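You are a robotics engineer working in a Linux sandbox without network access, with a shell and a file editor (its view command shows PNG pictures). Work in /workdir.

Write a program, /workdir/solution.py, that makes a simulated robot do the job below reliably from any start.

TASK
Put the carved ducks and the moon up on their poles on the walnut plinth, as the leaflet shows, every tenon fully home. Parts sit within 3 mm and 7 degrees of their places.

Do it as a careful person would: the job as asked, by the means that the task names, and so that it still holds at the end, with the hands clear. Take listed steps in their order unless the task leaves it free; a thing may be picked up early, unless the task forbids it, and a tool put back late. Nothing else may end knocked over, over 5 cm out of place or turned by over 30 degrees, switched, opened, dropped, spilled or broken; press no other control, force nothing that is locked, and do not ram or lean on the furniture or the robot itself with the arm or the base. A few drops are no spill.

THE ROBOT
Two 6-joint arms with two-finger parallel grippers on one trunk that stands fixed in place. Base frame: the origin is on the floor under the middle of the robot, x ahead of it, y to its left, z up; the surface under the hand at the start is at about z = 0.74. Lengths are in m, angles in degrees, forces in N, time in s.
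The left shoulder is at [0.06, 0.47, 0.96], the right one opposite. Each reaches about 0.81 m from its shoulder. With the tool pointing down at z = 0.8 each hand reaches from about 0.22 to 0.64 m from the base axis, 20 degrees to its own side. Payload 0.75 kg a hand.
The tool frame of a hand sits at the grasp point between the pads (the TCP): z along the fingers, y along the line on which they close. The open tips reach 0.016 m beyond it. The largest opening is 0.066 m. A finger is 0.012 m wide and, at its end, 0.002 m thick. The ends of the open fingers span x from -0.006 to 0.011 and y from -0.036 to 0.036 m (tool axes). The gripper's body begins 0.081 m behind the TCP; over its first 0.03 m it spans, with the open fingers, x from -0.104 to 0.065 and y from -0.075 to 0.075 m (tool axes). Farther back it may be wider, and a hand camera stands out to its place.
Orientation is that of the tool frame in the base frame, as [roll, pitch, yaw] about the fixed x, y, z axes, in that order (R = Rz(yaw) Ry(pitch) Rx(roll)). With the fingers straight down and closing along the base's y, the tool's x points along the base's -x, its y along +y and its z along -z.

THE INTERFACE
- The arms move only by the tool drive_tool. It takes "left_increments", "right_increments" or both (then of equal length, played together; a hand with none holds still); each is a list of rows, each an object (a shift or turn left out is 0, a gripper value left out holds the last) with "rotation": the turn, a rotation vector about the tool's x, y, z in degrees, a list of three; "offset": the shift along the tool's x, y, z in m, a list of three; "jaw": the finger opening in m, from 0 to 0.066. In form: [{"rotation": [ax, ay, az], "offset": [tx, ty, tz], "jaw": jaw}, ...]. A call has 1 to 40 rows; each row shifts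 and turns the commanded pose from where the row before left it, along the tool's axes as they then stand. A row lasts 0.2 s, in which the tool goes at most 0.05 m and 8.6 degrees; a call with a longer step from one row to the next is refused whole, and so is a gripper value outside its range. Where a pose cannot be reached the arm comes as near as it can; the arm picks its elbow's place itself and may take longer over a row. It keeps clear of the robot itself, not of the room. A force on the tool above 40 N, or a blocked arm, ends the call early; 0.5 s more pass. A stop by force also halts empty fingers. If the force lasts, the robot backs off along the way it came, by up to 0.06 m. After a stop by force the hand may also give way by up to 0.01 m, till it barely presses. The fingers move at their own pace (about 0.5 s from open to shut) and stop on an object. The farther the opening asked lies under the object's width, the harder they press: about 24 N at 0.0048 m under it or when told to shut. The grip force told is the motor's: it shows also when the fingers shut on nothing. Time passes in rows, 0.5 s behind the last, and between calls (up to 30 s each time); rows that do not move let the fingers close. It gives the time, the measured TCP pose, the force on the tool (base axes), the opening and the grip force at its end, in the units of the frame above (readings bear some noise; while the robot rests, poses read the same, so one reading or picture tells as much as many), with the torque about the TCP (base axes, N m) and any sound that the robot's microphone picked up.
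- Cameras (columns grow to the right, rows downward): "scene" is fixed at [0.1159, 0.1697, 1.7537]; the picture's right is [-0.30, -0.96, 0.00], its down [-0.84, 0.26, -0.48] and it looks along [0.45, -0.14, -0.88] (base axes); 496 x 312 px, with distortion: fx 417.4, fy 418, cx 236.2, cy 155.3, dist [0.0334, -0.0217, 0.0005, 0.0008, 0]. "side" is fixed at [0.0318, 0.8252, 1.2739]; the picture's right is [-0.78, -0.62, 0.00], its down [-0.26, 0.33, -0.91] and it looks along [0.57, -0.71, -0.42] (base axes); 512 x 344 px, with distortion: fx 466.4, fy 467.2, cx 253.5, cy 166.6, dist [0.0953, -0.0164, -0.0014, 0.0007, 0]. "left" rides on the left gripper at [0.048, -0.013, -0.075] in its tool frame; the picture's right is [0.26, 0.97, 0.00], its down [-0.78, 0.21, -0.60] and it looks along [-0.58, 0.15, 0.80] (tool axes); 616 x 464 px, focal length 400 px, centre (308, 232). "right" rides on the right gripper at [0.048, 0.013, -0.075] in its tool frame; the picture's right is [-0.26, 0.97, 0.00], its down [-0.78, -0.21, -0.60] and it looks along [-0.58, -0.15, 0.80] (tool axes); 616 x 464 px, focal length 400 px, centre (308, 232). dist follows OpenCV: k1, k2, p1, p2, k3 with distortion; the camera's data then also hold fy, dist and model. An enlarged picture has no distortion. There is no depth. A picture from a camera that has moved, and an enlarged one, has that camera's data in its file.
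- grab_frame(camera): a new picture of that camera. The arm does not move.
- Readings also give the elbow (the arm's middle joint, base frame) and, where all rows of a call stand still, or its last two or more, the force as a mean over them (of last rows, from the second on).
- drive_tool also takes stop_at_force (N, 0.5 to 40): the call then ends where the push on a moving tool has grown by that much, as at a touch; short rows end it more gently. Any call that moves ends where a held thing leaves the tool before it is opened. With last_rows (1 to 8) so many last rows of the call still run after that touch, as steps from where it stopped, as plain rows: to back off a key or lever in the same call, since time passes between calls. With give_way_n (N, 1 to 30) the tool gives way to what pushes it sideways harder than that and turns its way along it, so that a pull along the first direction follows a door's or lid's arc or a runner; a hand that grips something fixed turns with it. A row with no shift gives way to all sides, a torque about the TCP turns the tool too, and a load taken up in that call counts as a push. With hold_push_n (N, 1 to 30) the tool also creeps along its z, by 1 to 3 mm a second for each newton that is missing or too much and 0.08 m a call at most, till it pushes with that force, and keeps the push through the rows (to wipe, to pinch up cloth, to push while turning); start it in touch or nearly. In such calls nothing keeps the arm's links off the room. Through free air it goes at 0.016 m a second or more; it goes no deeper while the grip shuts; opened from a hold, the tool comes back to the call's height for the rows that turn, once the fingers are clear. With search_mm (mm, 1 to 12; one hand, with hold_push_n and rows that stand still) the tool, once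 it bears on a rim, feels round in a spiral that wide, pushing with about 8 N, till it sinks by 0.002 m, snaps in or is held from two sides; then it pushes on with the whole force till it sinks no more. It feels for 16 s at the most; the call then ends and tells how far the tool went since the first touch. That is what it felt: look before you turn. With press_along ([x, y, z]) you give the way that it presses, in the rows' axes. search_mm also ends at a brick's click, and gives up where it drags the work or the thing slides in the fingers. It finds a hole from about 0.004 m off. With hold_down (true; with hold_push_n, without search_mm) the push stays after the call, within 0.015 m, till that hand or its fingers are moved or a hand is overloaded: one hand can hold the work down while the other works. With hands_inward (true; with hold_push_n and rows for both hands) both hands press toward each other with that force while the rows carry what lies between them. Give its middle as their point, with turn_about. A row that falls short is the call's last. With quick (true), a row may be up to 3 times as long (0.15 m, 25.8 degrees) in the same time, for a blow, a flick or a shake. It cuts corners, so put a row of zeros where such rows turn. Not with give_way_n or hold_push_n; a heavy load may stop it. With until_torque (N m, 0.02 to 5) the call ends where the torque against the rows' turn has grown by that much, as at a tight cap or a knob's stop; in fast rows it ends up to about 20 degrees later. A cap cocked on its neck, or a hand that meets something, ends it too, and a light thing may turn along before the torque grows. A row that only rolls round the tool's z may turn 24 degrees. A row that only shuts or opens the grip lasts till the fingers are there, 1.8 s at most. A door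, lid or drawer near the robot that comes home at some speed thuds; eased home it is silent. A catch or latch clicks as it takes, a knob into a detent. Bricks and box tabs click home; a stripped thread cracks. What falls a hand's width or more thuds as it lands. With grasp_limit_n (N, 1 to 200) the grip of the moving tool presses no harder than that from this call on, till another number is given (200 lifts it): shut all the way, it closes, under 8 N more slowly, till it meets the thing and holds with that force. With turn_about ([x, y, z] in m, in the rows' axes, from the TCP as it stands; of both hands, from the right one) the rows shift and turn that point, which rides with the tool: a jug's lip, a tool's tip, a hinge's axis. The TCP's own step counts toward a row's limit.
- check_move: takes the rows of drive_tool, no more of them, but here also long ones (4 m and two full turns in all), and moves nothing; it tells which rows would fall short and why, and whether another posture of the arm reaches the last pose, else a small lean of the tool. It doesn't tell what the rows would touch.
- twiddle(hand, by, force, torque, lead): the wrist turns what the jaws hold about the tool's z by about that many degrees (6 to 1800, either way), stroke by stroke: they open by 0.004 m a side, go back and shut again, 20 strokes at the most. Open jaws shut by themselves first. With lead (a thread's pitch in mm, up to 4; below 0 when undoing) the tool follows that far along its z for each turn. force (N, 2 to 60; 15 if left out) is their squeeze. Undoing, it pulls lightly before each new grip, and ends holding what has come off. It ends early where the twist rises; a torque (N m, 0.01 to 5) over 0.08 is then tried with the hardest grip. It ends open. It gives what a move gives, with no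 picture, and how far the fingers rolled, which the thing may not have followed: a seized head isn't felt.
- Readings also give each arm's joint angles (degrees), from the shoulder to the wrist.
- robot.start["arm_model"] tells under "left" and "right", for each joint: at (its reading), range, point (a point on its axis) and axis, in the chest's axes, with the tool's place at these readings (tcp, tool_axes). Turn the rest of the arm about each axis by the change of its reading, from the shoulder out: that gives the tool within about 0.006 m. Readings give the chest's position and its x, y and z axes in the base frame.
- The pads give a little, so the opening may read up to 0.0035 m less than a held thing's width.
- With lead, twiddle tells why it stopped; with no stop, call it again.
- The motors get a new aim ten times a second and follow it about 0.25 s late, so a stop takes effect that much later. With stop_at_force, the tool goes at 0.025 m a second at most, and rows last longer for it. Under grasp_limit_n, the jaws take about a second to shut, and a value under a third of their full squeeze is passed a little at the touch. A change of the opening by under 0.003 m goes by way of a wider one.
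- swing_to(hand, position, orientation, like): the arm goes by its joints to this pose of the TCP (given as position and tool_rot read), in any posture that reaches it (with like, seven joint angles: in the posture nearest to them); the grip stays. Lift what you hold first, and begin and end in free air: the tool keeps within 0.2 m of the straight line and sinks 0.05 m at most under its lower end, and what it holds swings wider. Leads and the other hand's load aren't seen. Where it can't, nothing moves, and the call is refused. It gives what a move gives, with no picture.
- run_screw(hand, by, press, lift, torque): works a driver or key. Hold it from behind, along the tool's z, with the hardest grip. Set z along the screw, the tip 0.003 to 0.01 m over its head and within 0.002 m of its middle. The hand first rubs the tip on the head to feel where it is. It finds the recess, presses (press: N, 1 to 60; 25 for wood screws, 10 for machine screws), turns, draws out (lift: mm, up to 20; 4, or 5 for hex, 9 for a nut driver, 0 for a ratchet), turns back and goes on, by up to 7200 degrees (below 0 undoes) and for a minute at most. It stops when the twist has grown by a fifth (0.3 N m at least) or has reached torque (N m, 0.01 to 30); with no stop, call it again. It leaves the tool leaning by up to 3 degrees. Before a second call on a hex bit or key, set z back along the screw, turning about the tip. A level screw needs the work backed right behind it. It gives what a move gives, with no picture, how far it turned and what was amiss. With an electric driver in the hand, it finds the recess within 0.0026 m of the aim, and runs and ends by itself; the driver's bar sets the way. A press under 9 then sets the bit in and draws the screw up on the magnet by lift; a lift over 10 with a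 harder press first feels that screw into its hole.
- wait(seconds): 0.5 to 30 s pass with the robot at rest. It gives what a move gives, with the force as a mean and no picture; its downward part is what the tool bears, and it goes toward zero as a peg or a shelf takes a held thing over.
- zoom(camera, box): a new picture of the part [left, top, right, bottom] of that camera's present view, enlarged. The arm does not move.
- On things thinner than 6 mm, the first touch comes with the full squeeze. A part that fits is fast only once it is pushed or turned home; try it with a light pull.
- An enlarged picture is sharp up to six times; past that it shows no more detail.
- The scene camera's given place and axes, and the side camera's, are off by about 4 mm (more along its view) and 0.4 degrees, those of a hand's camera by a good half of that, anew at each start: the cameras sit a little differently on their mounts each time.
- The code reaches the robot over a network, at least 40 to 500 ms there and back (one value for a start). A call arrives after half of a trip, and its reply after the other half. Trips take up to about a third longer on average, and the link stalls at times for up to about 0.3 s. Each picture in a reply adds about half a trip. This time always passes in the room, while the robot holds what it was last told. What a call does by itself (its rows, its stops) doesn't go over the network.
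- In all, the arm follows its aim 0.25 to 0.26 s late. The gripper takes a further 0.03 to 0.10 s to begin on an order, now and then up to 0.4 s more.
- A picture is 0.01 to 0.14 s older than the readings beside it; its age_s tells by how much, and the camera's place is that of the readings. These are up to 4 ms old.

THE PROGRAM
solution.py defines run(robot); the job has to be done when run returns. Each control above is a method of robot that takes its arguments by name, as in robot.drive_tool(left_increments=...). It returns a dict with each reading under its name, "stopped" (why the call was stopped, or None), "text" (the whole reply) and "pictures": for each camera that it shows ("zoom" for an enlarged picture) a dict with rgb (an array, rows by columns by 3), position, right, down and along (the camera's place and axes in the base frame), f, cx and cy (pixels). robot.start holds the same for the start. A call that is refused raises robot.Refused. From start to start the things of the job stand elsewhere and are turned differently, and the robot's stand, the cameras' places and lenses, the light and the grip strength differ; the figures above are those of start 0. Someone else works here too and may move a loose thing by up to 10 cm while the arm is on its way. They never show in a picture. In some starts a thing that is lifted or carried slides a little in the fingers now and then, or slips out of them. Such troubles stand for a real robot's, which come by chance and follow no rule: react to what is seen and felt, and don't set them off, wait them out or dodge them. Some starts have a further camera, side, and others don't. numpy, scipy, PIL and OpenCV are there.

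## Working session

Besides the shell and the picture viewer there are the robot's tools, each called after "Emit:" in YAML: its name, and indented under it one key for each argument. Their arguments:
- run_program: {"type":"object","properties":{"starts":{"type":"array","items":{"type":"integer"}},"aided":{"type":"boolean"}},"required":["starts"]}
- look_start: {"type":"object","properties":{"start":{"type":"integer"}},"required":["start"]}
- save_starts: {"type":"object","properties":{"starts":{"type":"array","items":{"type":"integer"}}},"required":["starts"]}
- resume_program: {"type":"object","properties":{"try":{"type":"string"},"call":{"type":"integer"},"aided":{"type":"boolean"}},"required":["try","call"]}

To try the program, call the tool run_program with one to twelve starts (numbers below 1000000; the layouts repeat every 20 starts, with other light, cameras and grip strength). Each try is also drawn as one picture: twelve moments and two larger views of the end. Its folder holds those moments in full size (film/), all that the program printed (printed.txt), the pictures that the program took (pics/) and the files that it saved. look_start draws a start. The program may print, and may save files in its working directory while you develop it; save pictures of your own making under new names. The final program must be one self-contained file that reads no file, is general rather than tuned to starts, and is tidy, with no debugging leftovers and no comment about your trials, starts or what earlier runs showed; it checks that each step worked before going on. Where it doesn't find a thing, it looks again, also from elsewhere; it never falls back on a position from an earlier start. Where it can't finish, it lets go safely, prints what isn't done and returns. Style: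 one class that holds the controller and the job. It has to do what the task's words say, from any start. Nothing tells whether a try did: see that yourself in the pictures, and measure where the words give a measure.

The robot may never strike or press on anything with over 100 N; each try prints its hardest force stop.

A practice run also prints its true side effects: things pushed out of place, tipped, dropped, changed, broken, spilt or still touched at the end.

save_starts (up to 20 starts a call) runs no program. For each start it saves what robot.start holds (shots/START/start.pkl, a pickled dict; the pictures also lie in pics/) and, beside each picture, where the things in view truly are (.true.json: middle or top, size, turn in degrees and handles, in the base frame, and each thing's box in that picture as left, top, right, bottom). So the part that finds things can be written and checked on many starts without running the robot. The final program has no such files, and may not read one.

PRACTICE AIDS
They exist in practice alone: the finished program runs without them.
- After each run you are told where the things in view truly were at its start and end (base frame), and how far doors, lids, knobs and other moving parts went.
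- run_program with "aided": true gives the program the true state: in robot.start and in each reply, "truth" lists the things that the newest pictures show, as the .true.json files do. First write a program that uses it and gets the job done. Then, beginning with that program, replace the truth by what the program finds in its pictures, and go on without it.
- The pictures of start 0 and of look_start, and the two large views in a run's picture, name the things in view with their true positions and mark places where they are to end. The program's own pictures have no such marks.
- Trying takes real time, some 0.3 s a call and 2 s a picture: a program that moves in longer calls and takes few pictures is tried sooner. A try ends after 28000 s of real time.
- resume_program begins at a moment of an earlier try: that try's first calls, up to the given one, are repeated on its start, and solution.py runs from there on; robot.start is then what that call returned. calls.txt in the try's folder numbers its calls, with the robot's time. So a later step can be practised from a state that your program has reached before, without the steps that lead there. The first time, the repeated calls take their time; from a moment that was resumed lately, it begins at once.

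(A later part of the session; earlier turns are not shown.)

```bash
cd /workdir && cat src/e_*.py
```

```text
    # ------------------------------------------------------------ moving

    def drive(self, hand, stations, jaw=None, pace=1.0, **options):
        """Takes the arm's aim through some sets of joint angles; tells whether it ran without a stop."""
        path, steps = [self.aim[hand]], []
        for end in stations:
            count, longest = 1, np.inf
            while longest > 1:
                part = np.linspace(path[-1], end, count + 1)
                tools = [arm_links(hand, joints).tool for joints in part]
                twists = [twist_of(inverse(a) @ b) for a, b in zip(tools, tools[1:])]
                longest = max(*np.linalg.norm(np.reshape(twists, (-1, 2, 3)), axis=2).max(0) / [0.045, 8.3 * DEG],
                              np.abs(part[1] - part[0]).max() / (10 * DEG)) / pace
                count = int(count * longest) + 1
            path, steps = path + list(part[1:]), steps + twists
        rows = [{'offset': step[:3].tolist(), 'rotation': (step[3:] / DEG).tolist()} for step in steps]
        if jaw is not None:
            rows[0]['jaw'] = jaw
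        for first in range(0, len(rows), 40):
            self.take_in(self.robot.drive_tool(**{f'{hand}_increments': rows[first:first + 40]}, **options))
            self.aim[hand] = path[min(first + 40, len(rows))]
            if self.reply['stopped']:
                self.aim[hand] = self.angles[hand] + SAG
                self.check_hold(hand)
                return False
        self.check_hold(hand)
        return True

    def check_hold(self, hand):
        name = self.held(hand)
        if name and self.opening(hand) < 5 * MM:
            self.stand(name, 3, 3)
            raise Setback(f'the {name} slipped out of the fingers')

    def follow(self, hand, stations, **options):
        """Takes the arm itself through some joint readings: the aim leads by what sag and friction take."""
        aims, start, lead = [], self.angles[hand], self.aim[hand] - self.angles[hand] - SAG
        for end in stations:
            before, lead = lead, np.where(np.abs(end - start) > 0.01 * DEG, FRICTION * np.sign(end - start), lead)
            if np.abs(lead - before).max() > 0.1 * DEG:
                aims.append(start + SAG + lead)
            aims.append(end + SAG + lead)
            start = end
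        through = self.drive(hand, aims, **options)
        self.aim[hand] = self.angles[hand] + SAG + lead * through
        return through

    def solve(self, hand, tool):
        """The joint readings at which the hand truly has this pose, or None."""
        joints = posture(hand, tool)
        return None if joints is None else joints - self.joint_error(hand, self.state)

    def trace(self, hand, tools):
        """The joint readings along a list of poses."""
        stations = [self.solve(hand, tool) for tool in tools]
        if any(joints is None for joints in stations):
            raise Setback('a place is out of reach')
        return stations

    def glide(self, hand, tool, step=0.01, **options):
        return self.follow(hand, self.trace(hand, line(self.place(hand), tool, step)), **options)

    def settle(self, hand, tool, way, tolerance, tries=7):
        """Comes to a pose with every joint already turning as the next move, along way, will need."""
        wanted, onward = self.trace(hand, [tool, shifted(tool, way * 5 * MM)])
        sense = np.where(onward - wanted > -0.01 * DEG, 1, -1)
        for tried in range(tries):
            self.follow(hand, [wanted - sense * 0.3 * DEG, wanted - sense * 0.15 * DEG, wanted])
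            miss = self.place(hand)[:3, 3] - tool[:3, 3]
            if np.linalg.norm(miss - way * (miss @ way) / 2) < tolerance * (1 + 0.3 * tried):
                break

    def relax(self, hand):
        """Takes the strain off the joints, so that the arm does not creep."""
        if np.abs(self.aim[hand] - self.angles[hand] - SAG).max() > 0.02 * DEG:
            self.drive(hand, [self.angles[hand] + SAG])
            self.aim[hand] = self.angles[hand] + SAG
            return True
        return False

    def set_jaws(self, hand, width):
        self.drive(hand, [self.aim[hand]], jaw=width)

    # ------------------------------------------------------------ looking

    def look(self, cameras, around=None, radius=0.06):
        """Takes the pictures first and then studies them; tells the best fit of each thing."""
        if not any([self.relax(hand) for hand in HANDS]):
            self.take_in(self.robot.wait(seconds=0.5))
        self.views = []
        for camera in cameras:
            close = around is None or np.linalg.norm(self.place(f'{camera} camera')[:3, 3] - around) < 0.17
            self.views.append(self.picture(camera, None if close else around, radius))
        for name in self.things():
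            if self.frames[name].parent in HANDS:
                self.loosen(name, [0.6, 0.3, 0.6], [1, 1.5, 1], self.place(self.holder(name)) @ pose(None, PAD))
            elif self.frames[name].parent == 'table':
                self.loosen(name, [0.15, 0.15, 0], [0, 0, 0.05])
        return self.study_all()

    def study_all(self):
        shares = {}
        for view in self.views:
            for name, share in self.study(view).items():
                shares[name] = max(share, shares.get(name, 0))
        return shares

    def recall(self, name):
        """Seeks a thing near its known place in the last pictures."""
        hand, base = self.holder(name), self.base_of(name)
        if hand:
            pads = self.place(hand) @ pose(None, PAD)
            trials = [(base, 3, 8, pads), (base, [7, 1, 7], [5, 22, 5], pads)]
        else:
            trials = [(base, [8, 8, 0], [0, 0, 6], None)] if base in BASES else []
            if name != base or not trials:
                trials.append((name, 0.3, 1.5, None) if self.is_seated(name)
                              else (name, [6, 6, 2], [4, 4, 6], pose(None, self.middle(name))))
        for (loose, *doubt), view in product(trials, self.views):
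            before = self.state.copy(), self.cov.copy()
            self.loosen(loose, *doubt)
            names = [other for other in self.things() if self.base_of(other) == base] if loose == base else [name]
            if self.measure(view, names).get(name, 0) > SURE:
                self.study_all()
                return True
            self.state, self.cov = before
        return False

    def missing(self, names, cameras, around=None, radius=0.06):
        """Looks, and tells which of the named things are not where the filter has them."""
        shares = self.look(cameras, around, radius)
        return [name for name in names
                if shares.get(name, 0) < SURE and not self.recall(name) and shares.get(name, 0) < FAIR]

    def see(self, names, cameras, around=None, radius=0.06):
        for name in self.missing(names, cameras, around, radius):
            raise Setback(f'the {name} is not where it was')

    def weigh(self, name, parent, base, cov):
        """Puts a thing at a place on trial, and tells how well it fits the last pictures there."""
        self.reset(name, parent, base, cov)
        return sum(self.refine(view, [name], self.state, (2, 1, 0.6)).score for view in self.views)

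    def tone_of(self, view, name):
        """The colour of a thing just inside its outline."""
        edges = outline_of(self.frames[name].form, inverse(self.place(f'{view.camera} camera')) @ self.place(name), view)
        inside = (edges.pixels - edges.normal * edges.scale[:, None] * 2.5 * MM)[edges.rim]
        columns, rows = np.clip(np.round(inside), 0, view.size - 1).astype(int).T
        return np.median(view.tones[rows, columns], axis=0)

    # ------------------------------------------------------------ keeping clear

    def limbs(self, hand, joints, opening=None):
        """The shapes of an arm at these joint readings, with their poses."""
        links = arm_links(hand, joints + self.joint_error(hand, self.state))
        width = round((self.opening(hand) if opening is None else opening) / MM)
        return [(finger_shape(width), links.tool), (knuckle_shape(width), links.tool),
                (self.wrists[hand], links.tool), (self.link, links.fore)]

    def load(self, hand):
        """The shapes that a hand carries, with their poses in its frame."""
        return [(self.frames[name].form, inverse(self.place(hand)) @ self.place(name))
                for name in self.things() if self.holder(name) == hand]

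    def obstacles(self, hand=None, but=None):
        """All that stands in the room; for a given hand also the other arm with its load."""
        found = [(self.slab, self.place('table')), (self.trunk, pose())] + self.fences
        found += [(self.frames[name].form, self.place(name)) for name in self.things()
                  if name != but and self.holder(name) in (None, OTHER.get(hand))]
        return found + (self.limbs(OTHER[hand], self.angles[OTHER[hand]]) if hand else [])

    def travel(self, hand, goal, jaw=None, pace=1.0):
        """Goes to a set of joint readings by a way that keeps off everything."""
        obstacles, load, start = self.obstacles(hand), self.load(hand), self.angles[hand]

        def room(joints):
            limbs = self.limbs(hand, joints, max(jaw or 0, self.opening(hand)))
            return gap_between(limbs + [(form, limbs[0][1] @ where) for form, where in load], obstacles)

        ends = [(arm_links(hand, joints).tool, room(joints)) for joints in (start, goal)]

        def free(a, b):
            count = int(np.abs(b - a) @ [0.8, 0.8, 0.5, 0.2, 0.2, 0.1] / 0.025) + 2
            for share in self.chance.permutation(np.arange(1, count + 1) / count):
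                joints = a + (b - a) * share
                position = arm_links(hand, joints).tool[:3, 3]
                if room(joints) < min(0.025, *(min(gap - MM, 0.6 * gap) + 0.08 * np.linalg.norm(position - tool[:3, 3])
                                               for tool, gap in ends)):
                    return False
            return True

        def onward(joints, toward):
            tool, size = arm_links(hand, joints).tool, self.chance.uniform(0.04, 0.18)
            if self.chance.random() < 0.3:
                return joints + (toward - joints) * self.chance.uniform(0.3, 1) * [self.chance.random(), 0, 0, 1, 1, 1]
            inward, back = self.chance.uniform(-0.2, 0.8, 2)
            way = UP + inward * unit(shoulder_of(hand) - tool[:3, 3]) - back * tool[:3, 2] + self.chance.normal(0, 0.2, 3)
            found = posture(hand, shifted(tool, size * way))
            if found is None or ease_of(found) < 0 or np.abs(found - joints).max() > 60 * DEG:
                return joints + size * np.array([0, -2 - 2 * inward, 3 * inward, 0, 0, 0])
            return found

        def height(chain):
            return arm_links(hand, chain[-1]).tool[2, 3]

        def search():
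            trees = [[start]], [[goal]]
            for attempt in range(400):
                mine, theirs = trees[attempt % 2], trees[1 - attempt % 2]
                chain = max((mine[index] for index in self.chance.integers(len(mine), size=2)), key=height)
                node = onward(chain[-1], theirs[0][0])
                if len(chain) < 6 and ease_of(node) > -2 and free(chain[-1], node):
                    mine.append(chain + [node])
                    nearest = min(theirs, key=lambda chain: np.abs(chain[-1] - node)[1:3].sum())
                    for other in (nearest, max(theirs, key=height)):
                        if free(node, other[-1]):
                            return (mine[-1] + other[::-1])[::1 - 2 * (attempt % 2)]
            raise Setback(f'no free way was found for the {hand} arm')

        way = [start, goal] if free(start, goal) else search()
        for index in range(len(way) - 2, 0, -1) if len(way) > 3 else ():
            if free(way[index - 1], way[index + 1]):
                del way[index]
        if not self.follow(hand, way[1:] + [goal], jaw=jaw, pace=pace):
            raise Setback(f'the {hand} arm was stopped on its way')

    def park(self, hand):
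        self.travel(hand, self.solve(hand, pose(attitude(0, 10), [0.27, -0.47 * HANDS[hand], 1.03])))

    def watch(self, hand, target, names, rise=30, distance=0.25):
        """Brings a hand's camera to where it best sees some things around a point; tells whether it could."""
        mount, options = self.frames[f'{hand} camera'].base, []
        sight = unit(np.array([0, -0.36, 1]))
        for heading, tilt, roll in product(range(-135, 136, 15), range(-15, 106, 15), (0, 180)):
            rotation = attitude(heading, tilt, 0, roll)
            ray = rotation @ mount[:3, :3] @ sight
            steep = np.arcsin(-ray[2]) / DEG
            for far in distance * np.array([1, 1.3, 1.6, 2.0]) if abs(steep - rise) < 25 else ():
                joints = self.solve(hand, pose(rotation, target - rotation @ carry(mount, sight * far)))
                if joints is not None and ease_of(joints) > 0:
                    cost = (abs(steep - rise) / 40 + np.log(far / distance)
                            + 0.1 * np.abs(joints - self.angles[hand]).sum() + self.whim * self.chance.random())
                    options.append((cost, joints))
        obstacles, here, ranked = self.obstacles(hand), self.angles[hand], []
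        for cost, joints in sorted(options, key=lambda option: option[0]):
            if gap_between(self.limbs(hand, joints, OPEN), obstacles, 0.05) >= 0.05:
                self.angles[hand] = joints
                found = self.edges_of(self.lenses[hand], names, self.state, 0)
                self.angles[hand] = here
                shown = [np.sum(np.linalg.norm(carry(self.place(name), edges.local) - target, axis=1) < 0.04)
                         for name, edges in found.items()]
                ranked.append((cost - np.sum(np.log(np.r_[shown, np.zeros(len(names) - len(shown))] + 2)), joints))
                if len(ranked) == 25:
                    break
        if ranked:
            self.travel(hand, min(ranked, key=lambda option: option[0])[1], OPEN)
        return bool(ranked)

    # ------------------------------------------------------------ choosing grips

    def fits(self, name, hold):
        """Whether the fingers can come to a grip and shut there without the part being in their way."""
        if hold.fits is None:
            part, width = [(self.kinds[name].form, pose())], round(hold.width / MM)
            opened = [(finger_shape(width + SPARE / MM), backed(hold.pose, back)) for back in (0, 0.015, 0.03)]
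            palm = [(knuckle_shape(width), hold.pose), (self.wrists['left'], hold.pose)]
            hold.fits = (gap_between([(finger_shape(width), hold.pose)], part, MM) > -1.5 * MM
                         and gap_between(opened, part, 3 * MM) > 2.5 * MM and gap_between(palm, part, 0.01) > 5 * MM)
        return hold.fits

    def strain(self, hand, tool, like, lift=LIFT):
        """The cost of reaching a pose from a posture, of backing off from it and of lifting from it."""
        ease = np.inf
        for station in (shifted(tool, UP * lift), backed(tool), tool):
            joints = self.solve(hand, station)
            ease = -1 if joints is None else min(ease, ease_of(joints))
            if ease < 0:
                return np.inf
        return 3 * np.exp(-ease / 7) + 0.15 * np.abs(joints - like).max()

    def crowding(self, hand, tool, width, obstacles, lift=LIFT):
        """The cost of what stands near the open hand at a pose, backed off and lifted."""
        room = 0.024
        for station in (tool, backed(tool), shifted(tool, UP * lift)):
            fingers, *rest = self.limbs(hand, self.solve(hand, station), width + SPARE)
            room = min(2 * gap_between([fingers], obstacles, room / 2), gap_between(rest, obstacles, room))
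            if room < 2.5 * MM:
                return np.inf
        return 4 * np.exp(-room / (6 * MM))

    def choices(self, name, places, holds, obstacles, most=10, like=None):
        """The best ways to hold a part at any of some places, so many for each hand and point of it."""
        reachable = []
        for where, (hand, hold) in product(places, holds):
            tool = where @ hold.pose
            if tool[2, 2] < 0.3 and np.linalg.norm(backed(tool, HAND_LENGTH)[:3, 3] - shoulder_of(hand)) < 0.62:
                cost = (hold.cost + self.strain(hand, tool, self.angles[hand] if like is None else like)
                        + np.linalg.norm(tool[:3, 3] - where[:3, 3]) / 0.2 + self.whim * self.chance.random())
                reachable.append(Record(cost=cost, hand=hand, hold=hold, where=where))
        found = {}
        for way in cheapest(reachable):
            rivals = found.setdefault((way.hand, way.hold.point), [])
            if (len(rivals) < most or way.cost < rivals[-1].cost - 0.2) and self.fits(name, way.hold):
                way.joints = self.solve(way.hand, way.where @ way.hold.pose)
                way.cost += self.crowding(way.hand, way.where @ way.hold.pose, way.hold.width, obstacles)
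                rivals[:] = cheapest(rivals + [way])[:most]
        return cheapest(sum(found.values(), []))

    def meeting(self, giver, taker, obstacles):
        """The cost and the part's pose for passing it from hand to hand."""
        def gripper(way, spare, back):
            tool, width = backed(way.hold.pose, back), round((way.hold.width + spare) / MM)
            return [(finger_shape(width), tool), (knuckle_shape(width), tool), (self.wrists[way.hand], tool)]

        pads = [carry(way.hold.pose, PAD) for way in (giver, taker)]
        if giver.hand == taker.hand or np.linalg.norm(pads[0] - pads[1]) < 0.011:
            return np.inf, None
        room = 0.012
        for one, other, back in ((giver, taker, 0), (taker, giver, 0), (giver, taker, 0.02), (taker, giver, 0.02)):
            room = gap_between(gripper(one, 0, 0), gripper(other, SPARE, back), room)
            if room < 2.5 * MM:
                return np.inf, None
        left, right = (way.hold.pose[:3, 2] for way in sorted((giver, taker), key=lambda way: way.hand))
        level = Rotation.align_vectors([[0, 1, 0]], [right - left])[0].as_matrix()
        places = [pose(turn(UP * yaw * DEG) @ turn([0, pitch * DEG, 0]) @ level, [x, 0, TABLE_HEIGHT + 0.15])
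                  for x, yaw, pitch in product((0.3, 0.36), (-20, 0, 20), range(0, 360, 30))]
        best, ways = (np.inf, None), (giver, taker)
        costs = [sum(self.strain(way.hand, where @ way.hold.pose, way.joints, 0) for way in ways)
                 + 4 * np.exp(-room / (3 * MM)) for where in places]
        for index in np.argsort(costs)[:6]:
            if costs[index] < best[0] - 0.2:
                cost = costs[index] + sum(self.crowding(way.hand, places[index] @ way.hold.pose, way.hold.width,
                                                        obstacles, 0) for way in ways)
                best = min(best, (cost, places[index]), key=lambda option: option[0])
        return best

    def grip_on(self, name):
        """The grip in which a part is held now."""
        hand = self.holder(name)
        return Record(pose=inverse(self.place(name)) @ self.place(hand), width=self.opening(hand) + MM,
                      point=None, cost=0, fits=True)

    def route(self, name):
        """How to hold a part first, and where it goes then: to its seat, or to a meeting with the other hand."""
        kind, holder, (support, seat) = self.kinds[name], self.holder(name), SEATS[name]
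        obstacles, holds = self.obstacles(but=name), list(product(HANDS, kind.grips))
        seats = [self.place(support) @ seat @ twin for twin in kind.twins]
        if holder:
            starts = [Record(cost=0, hand=holder, hold=self.grip_on(name), joints=self.angles[holder])]
        else:
            starts = self.choices(name, [self.place(name)], holds, obstacles, 45)
        best = Record(cost=np.inf)
        for start in starts:
            if start.cost < best.cost:
                for end in self.choices(name, seats, [(start.hand, start.hold)], obstacles, 1, start.joints):
                    if start.cost + end.cost < best.cost:
                        best = Record(cost=start.cost + end.cost, start=start, taker=None, where=end.where)
        if best.cost < 6:
            return best
        ends = self.choices(name, seats[:1], holds, obstacles)
        for start, end in sorted(product(starts, ends), key=lambda pair: pair[0].cost + pair[1].cost):
            if start.cost + end.cost + 4 < best.cost:
                cost, where = self.meeting(start, end, obstacles)
                if start.cost + end.cost + cost + 3 < best.cost:
                    best = Record(cost=start.cost + end.cost + cost + 3, start=start, taker=end, where=where)
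        if best.cost < np.inf:
            return best
        if not starts or not ends:
            raise Setback(f'no grip was found for the {name}')
        return self.roundabout(name, starts[0], ends, holds, obstacles)

    def roundabout(self, name, start, ends, holds, obstacles):
        """A passing to the other hand after which, if may be, one more leads to the seat."""
        best = Record(cost=np.inf)
        for index in self.chance.permutation(len(holds))[:500]:
            between = Record(hand=holds[index][0], hold=holds[index][1], joints=self.angles[holds[index][0]])
            if between.hand != start.hand and best.cost > 4 and self.fits(name, between.hold):
                cost, where = self.meeting(start, between, obstacles)
                cost += between.hold.cost
                if cost < best.cost:
                    cost += min(8, *(end.cost + self.meeting(between, end, obstacles)[0] for end in ends[:10:2]))
                    if cost < best.cost:
                        best = Record(cost=cost, start=start, taker=between, where=where)
        if best.cost == np.inf:
            raise Setback(f'the {name} cannot be passed on')
        return best
```

```bash
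cd /workdir && cat src/f_*.py src/g_*.py
```

```text
    # ------------------------------------------------------------ searching

    def sweep(self, view, name, places, stride):
        """The given poses, each shifted level by up to half a stride to where it fits the view, best first."""
        camera, form, ranked = self.place(f'{view.camera} camera'), self.frames[name].form, []
        if view.camera == 'scene' and name in self.tones:
            unlike = (((view.tones - self.tones[name]) / [0.55, 0.17, 0.25]) ** 2).sum(2)
            view.maps, view.focus = {}, cv2.dilate(np.exp(-unlike / 2).astype(np.float32), np.ones((9, 9)))
        for where in places:
            relative = inverse(camera) @ where
            edges = outline_of(form, relative, view)
            edges = some_of(edges, ~hidden_by(form, inverse(relative)[:3, 3], edges.lifted, 0))
            if edges.weight.sum() < 3:
                continue
            edges = some_of(edges, slice(None, None, len(edges.weight) // 130 + 1))
            middle = edges.points.mean(0)
            shrink = int(np.clip(form.radius * view.f / middle[2] / 22, 1, 4))
            reach = min(int(0.55 * stride * view.f / middle[2] / shrink / 8 + 1) * 8, 72)
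            scores = shift_scores(view, shrink, edges.pixels, edges.normal, edges.weight, reach)
            cell = np.array(np.unravel_index(scores.argmax(), scores.shape)[::-1]) - reach
            ray = camera[:3, :3] @ (middle / middle[2] + np.r_[cell * shrink / view.f, 0])
            old = carry(camera, middle)
            new = camera[:3, 3] + ray * (old[2] - camera[2, 3]) / ray[2]
            ranked.append((scores.max() * min(len(edges.weight) / 60, 1), shifted(where, new - old)))
        view.maps, view.focus = {}, None
        return [where for _, where in sorted(ranked, key=lambda entry: -entry[0])]

    def leads_around(self, camera, name, centre):
        """Closer views of the likeliest places near a point, each with some poses in which the thing may lie there."""
        form, eye, large = self.frames[name].form, self.place(f'{camera} camera')[:3, 3], name in BASES
        stride, across = (0.15, 3) if large else (0.12, 1)
        lies = [spot(z=TABLE_HEIGHT / MM, yaw=yaw) @ rest
                for yaw, rest in (product(range(-132, -47, 6), [pose()]) if large
                                  else product(range(0, 360, 15), self.kinds[name].rests))]
        cells = [np.r_[centre[:2] + np.array(cell) * stride, 0] for cell in product((-1, 0, 1), range(-across, across + 1))]
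        view = self.picture(camera, np.r_[centre[:2], TABLE_HEIGHT], (across + 0.3) * stride)
        others = [other for other in self.things() if other != name and not self.holder(other)]
        taken, fresh = [self.middle(other) for other in others if (other in BASES) == large], []
        for where in self.sweep(view, name, [shifted(lie, cell) for lie, cell in product(lies, cells)], stride):
            middle = carry(where, form.centre)
            if all(np.linalg.norm(np.cross(other - middle, unit(eye - middle))) > 0.35 * form.radius
                   for other in taken + fresh):
                fresh.append(middle)
        under = [] if large else [(self.frames[other].form, self.place(other)) for other in others]
        for middle in fresh[:4]:
            view, way = self.picture(camera, middle, form.radius + 0.01), (eye - middle) / (eye - middle)[2]
            for where in self.sweep(view, name, [shifted(lie, middle * [1, 1, 0]) for lie in lies], form.radius)[:4]:
                while under and gap_between([(form, where)], under, MM) < -0.5 * MM:
                    where = shifted(where, way * MM)
                yield view, 'table', where

    def leads(self, name):
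        """Views with poses to try for a thing: its known places, then ever farther around and from elsewhere."""
        frame, last = self.frames[name], self.middle(name)
        known = [(frame.parent, self.place(name))] if last[2] < AWAY / 2 else []
        known += [(parent, self.place(parent) @ base) for parent, base in (self.slots.get(name), SEATS.get(name))
                  if parent != frame.parent] if name in self.slots else []
        last = last if known else np.array([0.55, 0.1, TABLE_HEIGHT])
        for camera, (parent, where) in product(self.fixed, known):
            yield self.picture(camera, carry(where, frame.form.centre), frame.form.radius + 0.02), parent, where
        yield from self.leads_around('scene', name, last)
        for hand in sorted(HANDS, key=lambda hand: HANDS[hand] * last[1]):
            if not self.held(hand) and self.watch(hand, last, [name], 60, 0.3):
                self.look([hand])
                yield from [(self.picture(hand, last, frame.form.radius + 0.03), *place) for place in known[:1]]
                yield from self.leads_around(hand, name, last)
                self.park(hand)
        tiles = [np.array(tile) for tile in product((0.38, 0.68), (-0.42, -0.1, 0.22, 0.54), [TABLE_HEIGHT])]
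        for tile in sorted(tiles, key=lambda tile: np.linalg.norm(tile - last)):
            yield from self.leads_around('scene', name, tile)

    def suppose(self, name, parent, where):
        """Notes a thing at a pose, with the doubt that suits the way it stands there."""
        self.reset(name, parent, inverse(self.place(parent)) @ where, spread(0.3, 0.5))
        if name in BASES:
            self.stand(name, 8, 4)
        elif parent == 'table':
            self.loosen(name, [4, 4, 2], [8, 8, 6], pose(None, self.middle(name)))

    def find(self, name):
        """Finds out anew where a thing is that no hand holds; tells whether it was found."""
        frame, best = self.frames[name], Record(share=FAIR, parent=None)
        for view, parent, where in self.leads(name):
            before = frame.parent, frame.base, self.state.copy(), self.cov.copy()
            self.suppose(name, parent, where)
            share = self.measure(view, [name]).get(name, 0)
            if share > best.share:
                best = Record(share=share, parent=parent, where=self.place(name))
            frame.parent, frame.base, self.state, self.cov = before
            if best.share > CLEAR:
                break
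        if best.parent:
            self.suppose(name, best.parent, best.where)
            self.look(self.fixed, self.middle(name), frame.form.radius + 0.02)
            if self.is_seated(name):
                self.check_home(name)
        return best.parent is not None

    def stand(self, name, millimetres, degrees):
        """Notes that a thing stands on the table, about where it was last known."""
        where = self.place(name)
        level = spot(*where[:2, 3] / MM, 0, np.arctan2(where[1, 0], where[0, 0]) / DEG)
        self.reset(name, 'table', level, spread([millimetres, millimetres, 0.2], [0.1, 0.1, degrees]))

    # ------------------------------------------------------------ the survey

    def deal(self, names, parent, slots, costs, cov):
        """Gives each part the slot that suits it."""
        for row, column in zip(*linear_sum_assignment(costs)):
            self.reset(names[row], parent, slots[column], cov)
            self.slots[names[row]] = parent, slots[column]

    def sort_rack(self):
        """Tells the poles and the moon apart by their outlines."""
        names, slots = [*POLE_LENGTHS, 'moon'], [spot(*slot, RACK_TOP) for slot in RACK_SLOTS]
        cov, costs = spread([0.4, 0.4, 0.1], [0.4, 0.4, 1]), []
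        self.see(['rack'], self.fixed, carry(self.place('rack'), UP * 0.06), 0.15)
        for name in names:
            costs.append([-self.weigh(name, 'rack', slot, cov) for slot in slots])
            self.reset(name, 'table', spot(z=AWAY / MM), cov)
        self.deal(names, 'rack', slots, costs, cov)
        self.note_tones(names)

    def sort_board(self):
        """Tells the woods of bodies and heads apart by their colours."""
        self.see(['board'], self.fixed, self.middle('board'), 0.15)
        for piece, x, z, cov in (('body', -44.8, MAT_TOP, spread([1, 1, 0.1], [0.3, 0.3, 1.5])),
                                 ('head', 50, RAIL_TOP, spread([0.4, 0.4, 0.1], [0.6, 0.6, 1.5]))):
            names, slots = [f'{wood} {piece}' for wood in WOODS], [spot(x, row, z) for row in BOARD_ROWS]
            self.deal(names, 'board', slots, -np.eye(len(names)), cov)
            self.note_tones(names)
            tones = np.array([self.tones[name] for name in names])
            costs = [((tones - tones.mean(0) - tone) ** 2).sum(1) for tone in WOODS.values()]
            self.deal(names, 'board', slots, costs, cov)
            self.note_tones(names)

    def note_tones(self, names):
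        self.study_all()
        self.tones |= {name: self.tone_of(self.views[self.fixed.index('scene')], name) for name in names}

    def survey(self):
        """Finds plinth, rack and board, and on them the parts."""
        for name in self.things():
            self.reset(name, 'table', spot(z=AWAY / MM), spread(0, 0))
        for hand in HANDS:
            self.measure(self.picture(hand), [hand])
            self.park(hand)
        for name in BASES:
            if not self.find(name):
                raise Setback(f'the {name} was not found')
        self.fences = [(form, self.place(name)) for name, form in clutter_shapes().items()]
        self.sort_rack()
        self.sort_board()
        self.look(self.fixed, self.middle('plinth'), 0.15)
        for hand, name in (('left', 'rack'), ('right', 'board')):
            self.watch(hand, carry(self.place(name), UP * 0.04), [name, 'plinth'], 55, 0.3)
            self.see([name], [hand])

    # ------------------------------------------------------------ taking and placing

    def approach(self, hand, tools, jaw=None):
        """Travels to the first of some poses that is within reach and free; an idle other arm makes room."""
        load = self.load(hand)
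        reachable = [joints for joints in (self.solve(hand, tool) for tool in tools)
                     if joints is not None and ease_of(joints) > -2]
        if not reachable:
            raise Setback('a place is out of reach')
        rooms = [gap_between(limbs + [(form, limbs[0][1] @ where) for form, where in load], self.obstacles(), 0.02)
                 for limbs in (self.limbs(hand, joints, jaw) for joints in reachable)]
        goal, other = reachable[int(np.argmax(rooms))], OTHER[hand]
        if not self.load(other) and gap_between(self.limbs(hand, goal), self.limbs(other, self.angles[other]),
                                                0.08) < 0.08:
            self.park(other)
        self.travel(hand, goal, jaw)

    def grasp(self, name, hand, hold):
        """Shuts a hand on a thing that stands, lies or is held by the other hand."""
        def goal(back=0.0):
            return backed(self.place(name) @ hold.pose, back)

        giver = self.holder(name)
        cameras = [hand, giver] if giver else [hand]
        waits = ((0.06, 0), (0.05, 0.03), (0.09, 0), (0.03, 0.07), (0.08, 0.05), (0.05, 0.11), (BACK_OFF, 0))
        self.approach(hand, [shifted(goal(back), UP * up) for back, up in waits], min(hold.width + SPARE, OPEN))
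        self.see([name], cameras)
        self.travel(hand, *self.trace(hand, [goal(BACK_OFF)]), pace=0.3)
        self.see([name], cameras)
        self.settle(hand, goal(0.025), goal()[:3, 2], 2 * MM)
        self.glide(hand, goal(0.004), pace=0.2)
        self.settle(hand, goal(), goal()[:3, 2], 0.8 * MM)
        self.relax(hand)
        self.set_jaws(hand, 0)
        if abs(self.opening(hand) + MM - hold.width) > 5 * MM:
            self.let_go(hand, hold.width)
            raise Setback(f'the fingers missed the {name}')
        self.attach(name, hand)

    def take(self, name, hand, hold):
        """Lifts a part, or takes it over from the other hand."""
        giver, under = self.holder(name), self.frames[name].parent
        self.grasp(name, hand, hold)
        if giver:
            self.let_go(giver)
        else:
            start = self.place(hand)
            self.glide(hand, shifted(start, UP * 0.012), 0.004)
            self.glide(hand, shifted(start, UP * LIFT))
            self.jostle(under)
        self.loosen(name, 1.5, 5)
        self.see([name], [hand, giver] if giver else [hand])
        if giver:
            self.park(giver)

    def slide_board(self, target):
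        """Draws or pushes the duck board by its rail toward a point, as far as the way is free."""
        form, fellows = self.frames['board'].form, [(self.frames[name].form, self.place(name)) for name in ('plinth', 'rack')]
        for _ in range(4):
            where = self.place('board')
            shift = (target - where[:3, 3]) * [1, 1, 0]
            while np.linalg.norm(shift) > 0.02 and gap_between([(form, shifted(where, shift))], fellows) < 0.002:
                shift *= 0.8
            if np.linalg.norm(shift) <= 0.02:
                return
            ways = self.choices('board', [where], product(HANDS, self.kinds['board'].grips), self.obstacles(but='board'))
            for way in ways:
                tool = shifted(where, shift) @ way.hold.pose
                way.cost += self.strain(way.hand, tool, way.joints)
                if way.cost < np.inf:
                    way.cost += self.crowding(way.hand, tool, way.hold.width, [(self.trunk, pose())])
            if not cheapest(ways):
                return
            way = cheapest(ways)[0]
            self.grasp('board', way.hand, way.hold)
            where = self.place('board')
            self.glide(way.hand, shifted(self.place(way.hand), shift), pace=0.15)
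            self.stand('board', 3, 3)
            self.board_drawn += (self.place('board') - where)[:3, 3]
            self.let_go(way.hand)
            self.see(['board'], [way.hand, 'scene'], self.middle('board'), 0.16)

    def let_go(self, hand, width=0):
        self.relax(hand)
        self.set_jaws(hand, min(max(width, self.opening(hand)) + SPARE, OPEN))
        self.glide(hand, backed(self.place(hand)))

    def holding(self, name, where):
        """The hand's pose that brings its part to a pose."""
        return where @ inverse(self.place(name)) @ self.place(self.holder(name))

    def lay_aside(self, name):
        """Lets a held part go on a free spot of the table, as low as its grip allows."""
        hand, kind, obstacles = self.holder(name), self.kinds[name], self.obstacles(but=name)
        for height in (1, 8, 16, 30, 50):
            places = [spot(360, y, TABLE_HEIGHT / MM + height, yaw) @ rest @ twin
                      for y, yaw, rest, twin in product((60, 140, 220), range(0, 360, 30), kind.rests, kind.twins)]
            ways = self.choices(name, places, [(hand, self.grip_on(name))], obstacles, 1)
            if ways:
                self.approach(hand, [self.holding(name, shifted(ways[0].where, UP * LIFT))])
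                self.glide(hand, self.holding(name, ways[0].where), pace=0.15)
                self.suppose(name, 'table', shifted(ways[0].where, -UP * height * MM))
                self.let_go(hand)
                return self.withdraw(hand)
        raise Setback(f'the {name} cannot be laid down')

    def jostle(self, name):
        """Notes that a thing may have been pushed, and with it all that it stands on."""
        if self.is_seated(name):
            self.loosen(name, [0.1, 0.1, 0], [0.4, 0.4, 0.7])
            self.jostle(self.frames[name].parent)
        elif name != 'table':
            self.loosen(self.base_of(name), [0.8, 0.8, 0], [0, 0, 0.4])

    def check_home(self, name):
        """Tells by the last pictures whether a part is fully home; if not, it counts as loose."""
        (support, seat), cov = SEATS[name], spread([0.15, 0.15, 1.2], [0.5, 0.5, 1])
        bases = [seat @ spot(z=height) for height in range(0, 15, 2)]
        self.reset(name, support, max(bases, key=lambda base: self.weigh(name, support, base, cov)), cov)
        share = max(self.measure(view, [name]).get(name, 0) for view in self.views)
        if share < FAIR or (inverse(self.place(support) @ seat) @ self.place(name))[2, 3] > 0.9 * MM:
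            self.attach(name, 'table')
            return False
        self.reset(name, support, seat, spread([0.15, 0.15, 0.1], [0.4, 0.4, 1]))
        self.study_all()
        return True

    def mount(self, name, twin):
        """Lines a held part up over its seat, lowers it home and lets it go."""
        hand, (support, seat) = self.holder(name), SEATS[name]
        joint, other = self.kinds[name].joint, OTHER[hand]

        def over(height, short=0.0):
            """A tenon that bears on the rim skids away from the shoulder, so it is aimed a little short."""
            where = self.place(support) @ seat @ pose(None, UP * height) @ twin
            return shifted(self.holding(name, where), unit((shoulder_of(hand) - where[:3, 3]) * [1, 1, 0]) * short)

        def miss():
            return (inverse(self.place(support) @ seat) @ self.place(name) @ inverse(twin))[:3, 3]

        def check(*more):
            self.see([name, support], [other, hand, *more], carry(self.place(support) @ seat, UP * 0.012), 0.05)

        def sinks(aim, below, steps):
            for _ in range(steps):
                self.glide(hand, aim(), 0.003, pace=0.1)
                if miss()[2] < below:
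                    return True
            return False

        self.approach(hand, [over(LIFT + up) for up in (0.01, 0.02, 0)])
        self.watch(other, carry(self.place(support) @ seat, UP * 0.015), [support, name], 25)
        self.see([name, support], [other, hand])
        for _ in range(5):
            self.glide(hand, over(joint + 0.009))
            self.settle(hand, over(joint + 0.0055), -UP, 2 * MM)
            check(*self.fixed)
            self.settle(hand, over(joint + 0.0035, MM), -UP, MM)
            entered = sinks(lambda: over(min(miss()[2], joint) - 0.003, 0.3 * MM), joint - 0.004, 6)
            self.jostle(support)
            if entered:
                sinks(lambda: over(-MM), 1.5 * MM, 3)
                check()
                if miss()[2] < joint / 2 and np.linalg.norm(miss()[:2]) < 2.5 * MM:
                    break
            self.glide(hand, shifted(self.place(hand), UP * (joint + 0.009 - miss()[2])))
            check()
        else:
            raise Setback(f'the {name} did not go into its seat')
        self.reset(name, support, seat, spread([0.15, 0.15, 1.2], [0.5, 0.5, 1]))
        self.jostle(support)
        self.let_go(hand)
        self.look([other, hand, *self.fixed], self.middle(name), self.frames[name].form.radius + 0.02)
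        if not self.check_home(name):
            raise Setback(f'the {name} is not fully home')

    def install(self, name):
        """Brings a part from wherever it is to its seat."""
        if self.base_of(name) == 'board':
            self.slide_board(np.r_[BOARD_AT_HAND, self.place('board')[1:3, 3]])
        for _ in range(8):
            if self.is_seated(name):
                return
            way = self.route(name)
            if not self.holder(name):
                self.take(name, way.start.hand, way.start.hold)
            elif way.taker:
                self.approach(way.start.hand, [self.holding(name, way.where)])
                self.take(name, way.taker.hand, way.taker.hold)
            else:
                self.mount(name, inverse(self.place(SEATS[name][0]) @ SEATS[name][1]) @ way.where)
        raise Setback(f'the {name} never came to a grip that suits its seat')
```

```bash
cd /workdir && cat src/h_*.py; cat lab.py rs.py sand.py dry.py t7.py ed.py ov.py
```

```text
    # ------------------------------------------------------------ the job

    def withdraw(self, hand):
        """Brings a hand clear of everything and parks it."""
        name = self.held(hand)
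        with suppress(Setback):
            if name in BASES:
                self.stand(name, 3, 3)
                self.let_go(hand)
            elif name and gap_between([(self.frames[name].form, self.place(name))], self.obstacles(hand)) < 0.005:
                self.glide(hand, shifted(self.place(hand), UP * LIFT))
        for way in (self.place(hand)[:3, 2] * -BACK_OFF, UP * 0.06, UP * 0.06):
            with suppress(Setback):
                return self.park(hand)
            with suppress(Setback):
                self.glide(hand, shifted(self.place(hand), way))

    def recover(self, name, afresh):
        """After a setback, frees the hands and finds out anew where a thing is, and all that it needs."""
        for hand in sorted(HANDS, key=lambda hand: self.held(hand) is not None):
            self.withdraw(hand)
        hand = self.holder(name)
        if hand and (afresh or self.missing([name], [hand])):
            self.lay_aside(name)
        needed = [name] if name in SEATS else []
        while needed and needed[0] in SEATS:
            needed.insert(0, SEATS[needed[0]][0])
        for other in [*BASES, *needed[1:]]:
            if not self.holder(other) and not self.find(other):
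                print(f'The {other} was not found.')

    def persist(self, step, name, tries=7):
        """Does a step; after a setback it recovers and tries again, a little differently each time."""
        for tried in range(tries):
            self.whim = min(tried, 3) * 0.5
            try:
                if tried and step != self.survey:
                    self.recover(name, tried % 3 == 0)
                return step(*[name] * (name in SEATS))
            except (Setback, self.robot.Refused, np.linalg.LinAlgError) as setback:
                print(f'Setback: {setback}.')
        raise Setback(f'all tries with the {name} failed')

    def undone(self):
        return [name for name in SEATS if not self.is_seated(name) or self.base_of(name) != 'plinth']

    def review(self):
        """Looks the finished work over from the front."""
        middle = carry(self.place('plinth'), UP * 0.11)
        self.park('right')
        self.watch('left', middle, list(SEATS), 25, 0.35)
        doubtful = self.missing(list(SEATS), ['left', *self.fixed], middle, 0.17)
        self.park('left')
        for name in doubtful:
            if not self.find(name):
                print(f'The {name} could not be seen on its seat.')

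    def return_board(self):
        self.slide_board(self.place('board')[:3, 3] - 0.9 * self.board_drawn)

    def work(self):
        try:
            self.persist(self.survey, 'plinth', 3)
            for _ in range(3):
                for name in self.undone():
                    self.persist(self.install, name)
                self.persist(self.return_board, 'board', 2)
                self.persist(self.review, 'plinth', 2)
                if not self.undone():
                    break
        except Setback as setback:
            print(f'Stopping: {setback}.')
        for hand in HANDS:
            self.withdraw(hand)
            if self.held(hand):
                with suppress(Setback):
                    self.lay_aside(self.held(hand))
        print(f'Not done: {", ".join(self.undone())}.' if self.undone() else 'All parts are home.')


def run(robot):
    DuckJob(robot).work()
"development harness: logs pictures, overlays and filter snapshots"
import sys,os,pickle,time,copy
from core import *
import core
from dbg import overlay
np.set_printoptions(precision=2,suppress=True,linewidth=200)
U=np.array([1000,1000,1000,1/DEG,1/DEG,1/DEG])
def KINDS():
    k={name: pole_kind(length) for name, length in POLE_LENGTHS.items()} | {'moon': moon_kind(), 'board': board_kind()}
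    for piece, kind in (('body', body_kind()), ('head', head_kind())): k |= {f'{wood} {piece}': kind for wood in WOODS}
    return k
def short(n): return n.replace(' pole','P').replace(' body','B').replace(' head','H')
class Tap:
    def __init__(s,robot): s.robot=robot; s.start=robot.start; s.Refused=robot.Refused; s.n=0; s.pic=None; s.truth=robot.start.get('truth'); s.texts=open('replies.txt','w')
    def __getattr__(s,name):
        def f(**kw):
            r=getattr(s.robot,name)(**kw); s.n+=1
            if name=='zoom': s.pic=r['pictures']['zoom']
            else: s.texts.write(f"#{s.n} {name} {[(k,v) for k,v in kw.items() if 'incr' not in k]}\n{r['text']}\n"); s.texts.flush()
            if r.get('truth'): s.truth=r['truth']
            return r
        return f
class Lab(DuckJob):
    quiet=True
    def __init__(s,robot):
        s.k=0; s.t0=time.time(); s.notes=open('notes.txt','w'); os.makedirs('ov',exist_ok=True); os.makedirs('snap',exist_ok=True)
        super().__init__(Tap(robot))
    def note(s,*a): print(f'[{s.robot.n}]',*a,file=s.notes,flush=True)
    def say(s,*a): s.note(*a); print(f'[{s.robot.n}]',*a)
    def snapshot(s):
        return dict(frames={n:(f.parent,f.base.copy(),f.at) for n,f in s.frames.items()},state=s.state.copy(),cov=s.cov.copy(),reply={k:v for k,v in s.reply.items() if k not in('pictures','arm_model','truth')},angles=dict(s.angles),aim=dict(s.aim))
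    def picture(s,*a,**k):
        v=super().picture(*a,**k); v.pic=s.robot.pic; v.k=s.k; s.k+=1; v.n=s.robot.n; return v
    def study(s,view,*a,**k):
        before=s.snapshot(); t=time.time(); r=super().study(view,*a,**k); t=time.time()-t
        s.note(f'pic {view.k} {view.camera} f{view.f:.0f} {t:.1f}s',' '.join(f"{short(n)}:{v*100:.0f}" for n,v in r.items()))
        im=overlay(s,view,view.pic['rgb'],text=f'{view.k} [{view.n}] {view.camera}')
        cv2.imwrite(f'ov/{view.k:03d}.jpg',im[...,::-1],[1,92])
        pickle.dump(dict(before=before,after=s.snapshot(),camera=view.camera,pic=dict(view.pic,rgb=cv2.imencode('.png',view.pic['rgb'])[1]),shares=r),open(f'snap/{view.k:03d}.pkl','wb'))
        return r
    def measure(s,view,names):
        r=super().measure(view,names)
        if len(names)==1 and not s.holder(names[0]) in HANDS or names[0] in HANDS: s.note('measure',view.k,view.camera,{n:round(float(v),2) for n,v in r.items()})
        return r
    def take_in(s,reply):
        r=super().take_in(reply); s.data=getattr(s,'data',[]); return r
    def drive(s,h,*a,**k):
        ok=super().drive(h,*a,**k); r=s.reply
        s.data.append(dict(n=s.robot.n,h=h,aim=s.aim[h],q=s.angles[h],F=r[h+'_contact_force'],T=r[h+'_torque'],ok=ok,k=k,w=r[h+'_grip_width'],t=r['time_s']))
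        pickle.dump(s.data,open('data.pkl','wb'))
        if not ok: s.say('STOP',r['stopped'])
        snd=[l for l in r['text'].split('\n') if 'sound' in l or 'heard' in l or 'microph' in l]
        if snd: s.say(snd)
        return ok
    def ft(s,h): return np.array(s.reply[h+'_contact_force']),np.array(s.reply[h+'_torque']),s.opening(h)*1000,s.reply[h+'_finger_force']
    def tw(s,a,b): return twist_of(inverse(s.place(b) if isinstance(b,str) else b)@(s.place(a) if isinstance(a,str) else a))*U
    def sd(s,a,b): return np.sqrt(np.abs(np.diag(s.doubt(a,b))))*U
    def keep(s,tag,loud=True,**extra):
        os.makedirs('ck',exist_ok=True)
        d={k:v for k,v in vars(s).items() if k not in('robot','notes','data','views','kinds')}; d['reply']={k:v for k,v in s.reply.items() if k not in('pictures','arm_model','truth')}
        pickle.dump((s.robot.n,d,extra),open(f'ck/{tag}.pkl','wb')); (s.say if loud else s.note)('checkpoint',tag)
    @classmethod
    def resume(cls,robot,run,tag):
        from glob import glob
        a=str(run).split('_'); f=sorted(glob(f'/workdir/runs/{int(a[0]):03d}_*start'+(a[1] if len(a)>1 else '*')+f'/ck/{tag}.pkl'))[0]
        n,d,extra=pickle.load(open(f,'rb')); s=cls.__new__(cls); vars(s).update(d); s.robot=Tap(robot); s.robot.n=n
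        s.notes=open('notes.txt','w'); os.makedirs('ov',exist_ok=True); os.makedirs('snap',exist_ok=True); s.extra=extra; s.views=[]; s.kinds=KINDS(); [setattr(s.frames[n],'form',k.form) for n,k in s.kinds.items()]; s.data=[]
        s.take_in(s.robot.wait(seconds=0.5)); return s
    def route(s,n):
        t=time.time(); r=super().route(n); w=r.start; T=(s.place(n)@w.hold.pose)
        s.note('route',n,f'{time.time()-t:.1f}s cost {r.cost:.1f}',w.hand,w.hold.point,T[:3,2],*(('->',r.taker.hand,r.taker.hold.point) if r.taker else ())); return r
    def grasp(s,n,h,g):
        s.note('grasp',n,h); s.G=g
        super().grasp(n,h,g); s.note('shut',s.tw(h,s.place(n)@g.pose),*s.ft(h))
    def take(s,n,h,g):
        super().take(n,h,g); s.note('in hand',s.tw(n,s.place(h)@inverse(g.pose)),s.sd(n,h),*s.ft(h)[2:])
    def mount(s,n,twin):
        s.cur=(n,twin); s.note('mount',n); s.keep('m_'+n.replace(' ','_'),False)
        try: super().mount(n,twin)
        finally: s.cur=None
        s.note('seated',s.tw(n,s.place(SEATS[n][0])@SEATS[n][1]))
    def rel(s,tag):
        if getattr(s,'cur',None) and s.holder(s.cur[0]):
            n,tw=s.cur; s.note('  ',tag,s.tw(s.place(n)@inverse(tw),s.place(SEATS[n][0])@SEATS[n][1]),*((s.sd(n,SEATS[n][0]),) if tag=='see' else s.ft(s.holder(n))[:1]))
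    def see(s,*a,**k): super().see(*a,**k); s.rel('see')
    def glide(s,*a,**k): r=super().glide(*a,**k); s.rel('glide'); return r
    def settle(s,*a,**k): r=super().settle(*a,**k); s.rel('settle'); return r
    def recall(s,n): s.note('RECALL',n); r=super().recall(n); s.note('recall',n,r); return r
def start_no(robot):
    for st in range(200):
        f=f'/workdir/shots/{st}/start.pkl'
        if os.path.exists(f) and np.allclose(pickle.load(open(f,'rb'))['pictures']['scene']['position'],robot.start['pictures']['scene']['position']): return st
"restore a filter snapshot offline"
import pickle,ov
from lab import *
from show import rdir
class Off(DuckJob):
    tw=Lab.tw; sd=Lab.sd
_J={}
def restore(run,k,which='after'):
    d=ov.snap(run,k); S=d[which]
    if not _J: _J[0]=Off(Record(start=pickle.load(open('/workdir/shots/0/start.pkl','rb')))); _J[1]={n:f.form for n,f in _J[0].frames.items()}
    j=copy.copy(_J[0]); forms=_J[1]; j.slots={}; j.tones={}
    j.frames={n:Record(parent=p,base=b,at=at,form=forms.get(n)) for n,(p,b,at) in S['frames'].items()}
    j.state,j.cov,j.reply,j.angles,j.aim=S['state'].copy(),S['cov'].copy(),S['reply'],S['angles'],S['aim']
    return j,view(run,k)
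def view(run,k):
    d=ov.snap(run,k); v=view_of(d['camera'],d['pic']); v.pic=d['pic']; return v
def rect(j,v,n,z,xs,ys,s=10):
    X,Y=np.meshgrid(np.arange(*xs,1/s),np.arange(*ys,1/s)); P=np.stack([X,Y,X*0+z],-1)*MM
    uv=project(v,carry(inverse(j.place(v.camera+' camera'))@j.place(n),P)).astype(np.float32)
    return cv2.remap(v.pic['rgb'],uv,None,cv2.INTER_CUBIC)
"offline sandbox: an ideal robot with the true layout"
import pickle,time
from core import *
import shapes as SH
from views import truth_of
np.set_printoptions(precision=2,suppress=True,linewidth=200)
class Sand(DuckJob):
    def __init__(s,st):
        super().__init__(Record(wait=lambda **k:0,start=pickle.load(open(f'/workdir/shots/{st}/start.pkl','rb')))); s.G=SH.groups(truth_of(st)); s.survey()
    def locate(s,view,name,*a,**k):
        if name in s.G: s.reset(name,'table',inverse(s.place('table'))@s.G[name],spread(0,0))
        return True
    def picture(s,camera,*a,**k): return s.lenses[camera]
    def measure(s,view,names): return {n:.9 for n in names}
    def look(s,*a,**k): return {n:.9 for n in s.things()}
    def follow(s,hand,stations,**k): s.angles[hand]=stations[-1]; s.aim[hand]=stations[-1]+SAG; return s.drive(hand,stations,**k)
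    def drive(s,hand,stations,jaw=None,**k):
        if jaw is not None: s.reply[hand+'_grip_width']=jaw or s.opening(hand)-SPARE-MM
        return True
"dry run of solution.py on the sandbox"
import sys,os,sand,lab,core,numpy as np
class Dry(sand.Sand):
    def __init__(s,robot): s.first=True; super().__init__(int(sys.argv[1]) if len(sys.argv)>1 else 0)
    def survey(s):
        if s.first: s.first=False; super().survey()
    k=0
    def say(s,*a,**k): print(*a[:2],end="; ")
    note=keep=say
    def ft(s,h): return 0
    tw=lab.Lab.tw; sd=lab.Lab.sd
lab.Lab=Dry
import runpy; runpy.run_path('solution.py')['run'](None); print('dry ok')
from t4 import *
import traceback
V=[['middle pole','pale body','pale head'],['long pole','walnut body','walnut head'],['long pole','longest pole','moon','short pole','black body'],['shortest pole','cherry body','cherry head']]
class S2(Sand):
    def route(s,n):
        r=super().route(n); print('route',n,round(r.cost,1),desc(s,n,r.start,s.place(n)),r.taker and r.taker.hand); return r
    def travel(s,h,goal,jaw=None,pace=1):
        try:
            t=time.time(); super().travel(h,goal,jaw); t=time.time()-t
            if t>2: print('   travel',h,round(t,1))
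        except Setback:
            ob=s.obstacles(h)
            for q in (s.angles[h],goal): print((q/DEG).round(),arm_links(h,q).tool[:3,3],[[round(gap_between([l],[o])*1000) for l in s.limbs(h,q,jaw)] for o in ob if gap_between(s.limbs(h,q,jaw),[o])<.015])
            for u in np.linspace(0,1,7): q=s.angles[h]+(goal-s.angles[h])*u; print([(i,[round(gap_between([l],[o])*1000) for l in s.limbs(h,q,jaw)]) for i,o in enumerate(ob) if gap_between(s.limbs(h,q,jaw),[o])<.026])
            raise
for st in sys.argv[1:]:
    j=S2(int(st))
    try:
        for n in V[int(st)%4]: j.install(n)
    except Setback: print(''.join(traceback.format_exc().splitlines(True)[-14::3]))
def sub(p,a,b,n=1):
    s=open(p).read(); assert s.count(a)>=1,(p,a); open(p,'w').write(s.replace(a,b) if n==0 else s.replace(a,b,n))
def between(p,a,b,new):
    s=open(p).read(); i=s.index(a); k=s.index(b,i) if b else len(s); open(p,'w').write(s[:i]+new+s[k:])
"python3 ov.py RUN[_start] COLS SCALE ids  (id with r suffix = raw picture) -> tmp/a.png"
import sys,cv2,pickle,numpy as np
from show import rdir; from mont import mont
def snap(run,k):
    d=pickle.load(open(f'{rdir(run)}/snap/{int(k):03d}.pkl','rb')); d['pic']['rgb']=cv2.imdecode(d['pic']['rgb'],1); return d
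if __name__=='__main__':
    ims=[]
    for k in sys.argv[4:]:
        if k.endswith('r'): ims.append((255*(snap(sys.argv[1],k[:-1])['pic']['rgb']/255.)**.75).astype(np.uint8))
        else: ims.append(cv2.imread(f'{rdir(sys.argv[1])}/ov/{int(k):03d}.jpg')[...,::-1].copy())
    mont(ims,int(sys.argv[2]),'tmp/a.png',float(sys.argv[3]))
```

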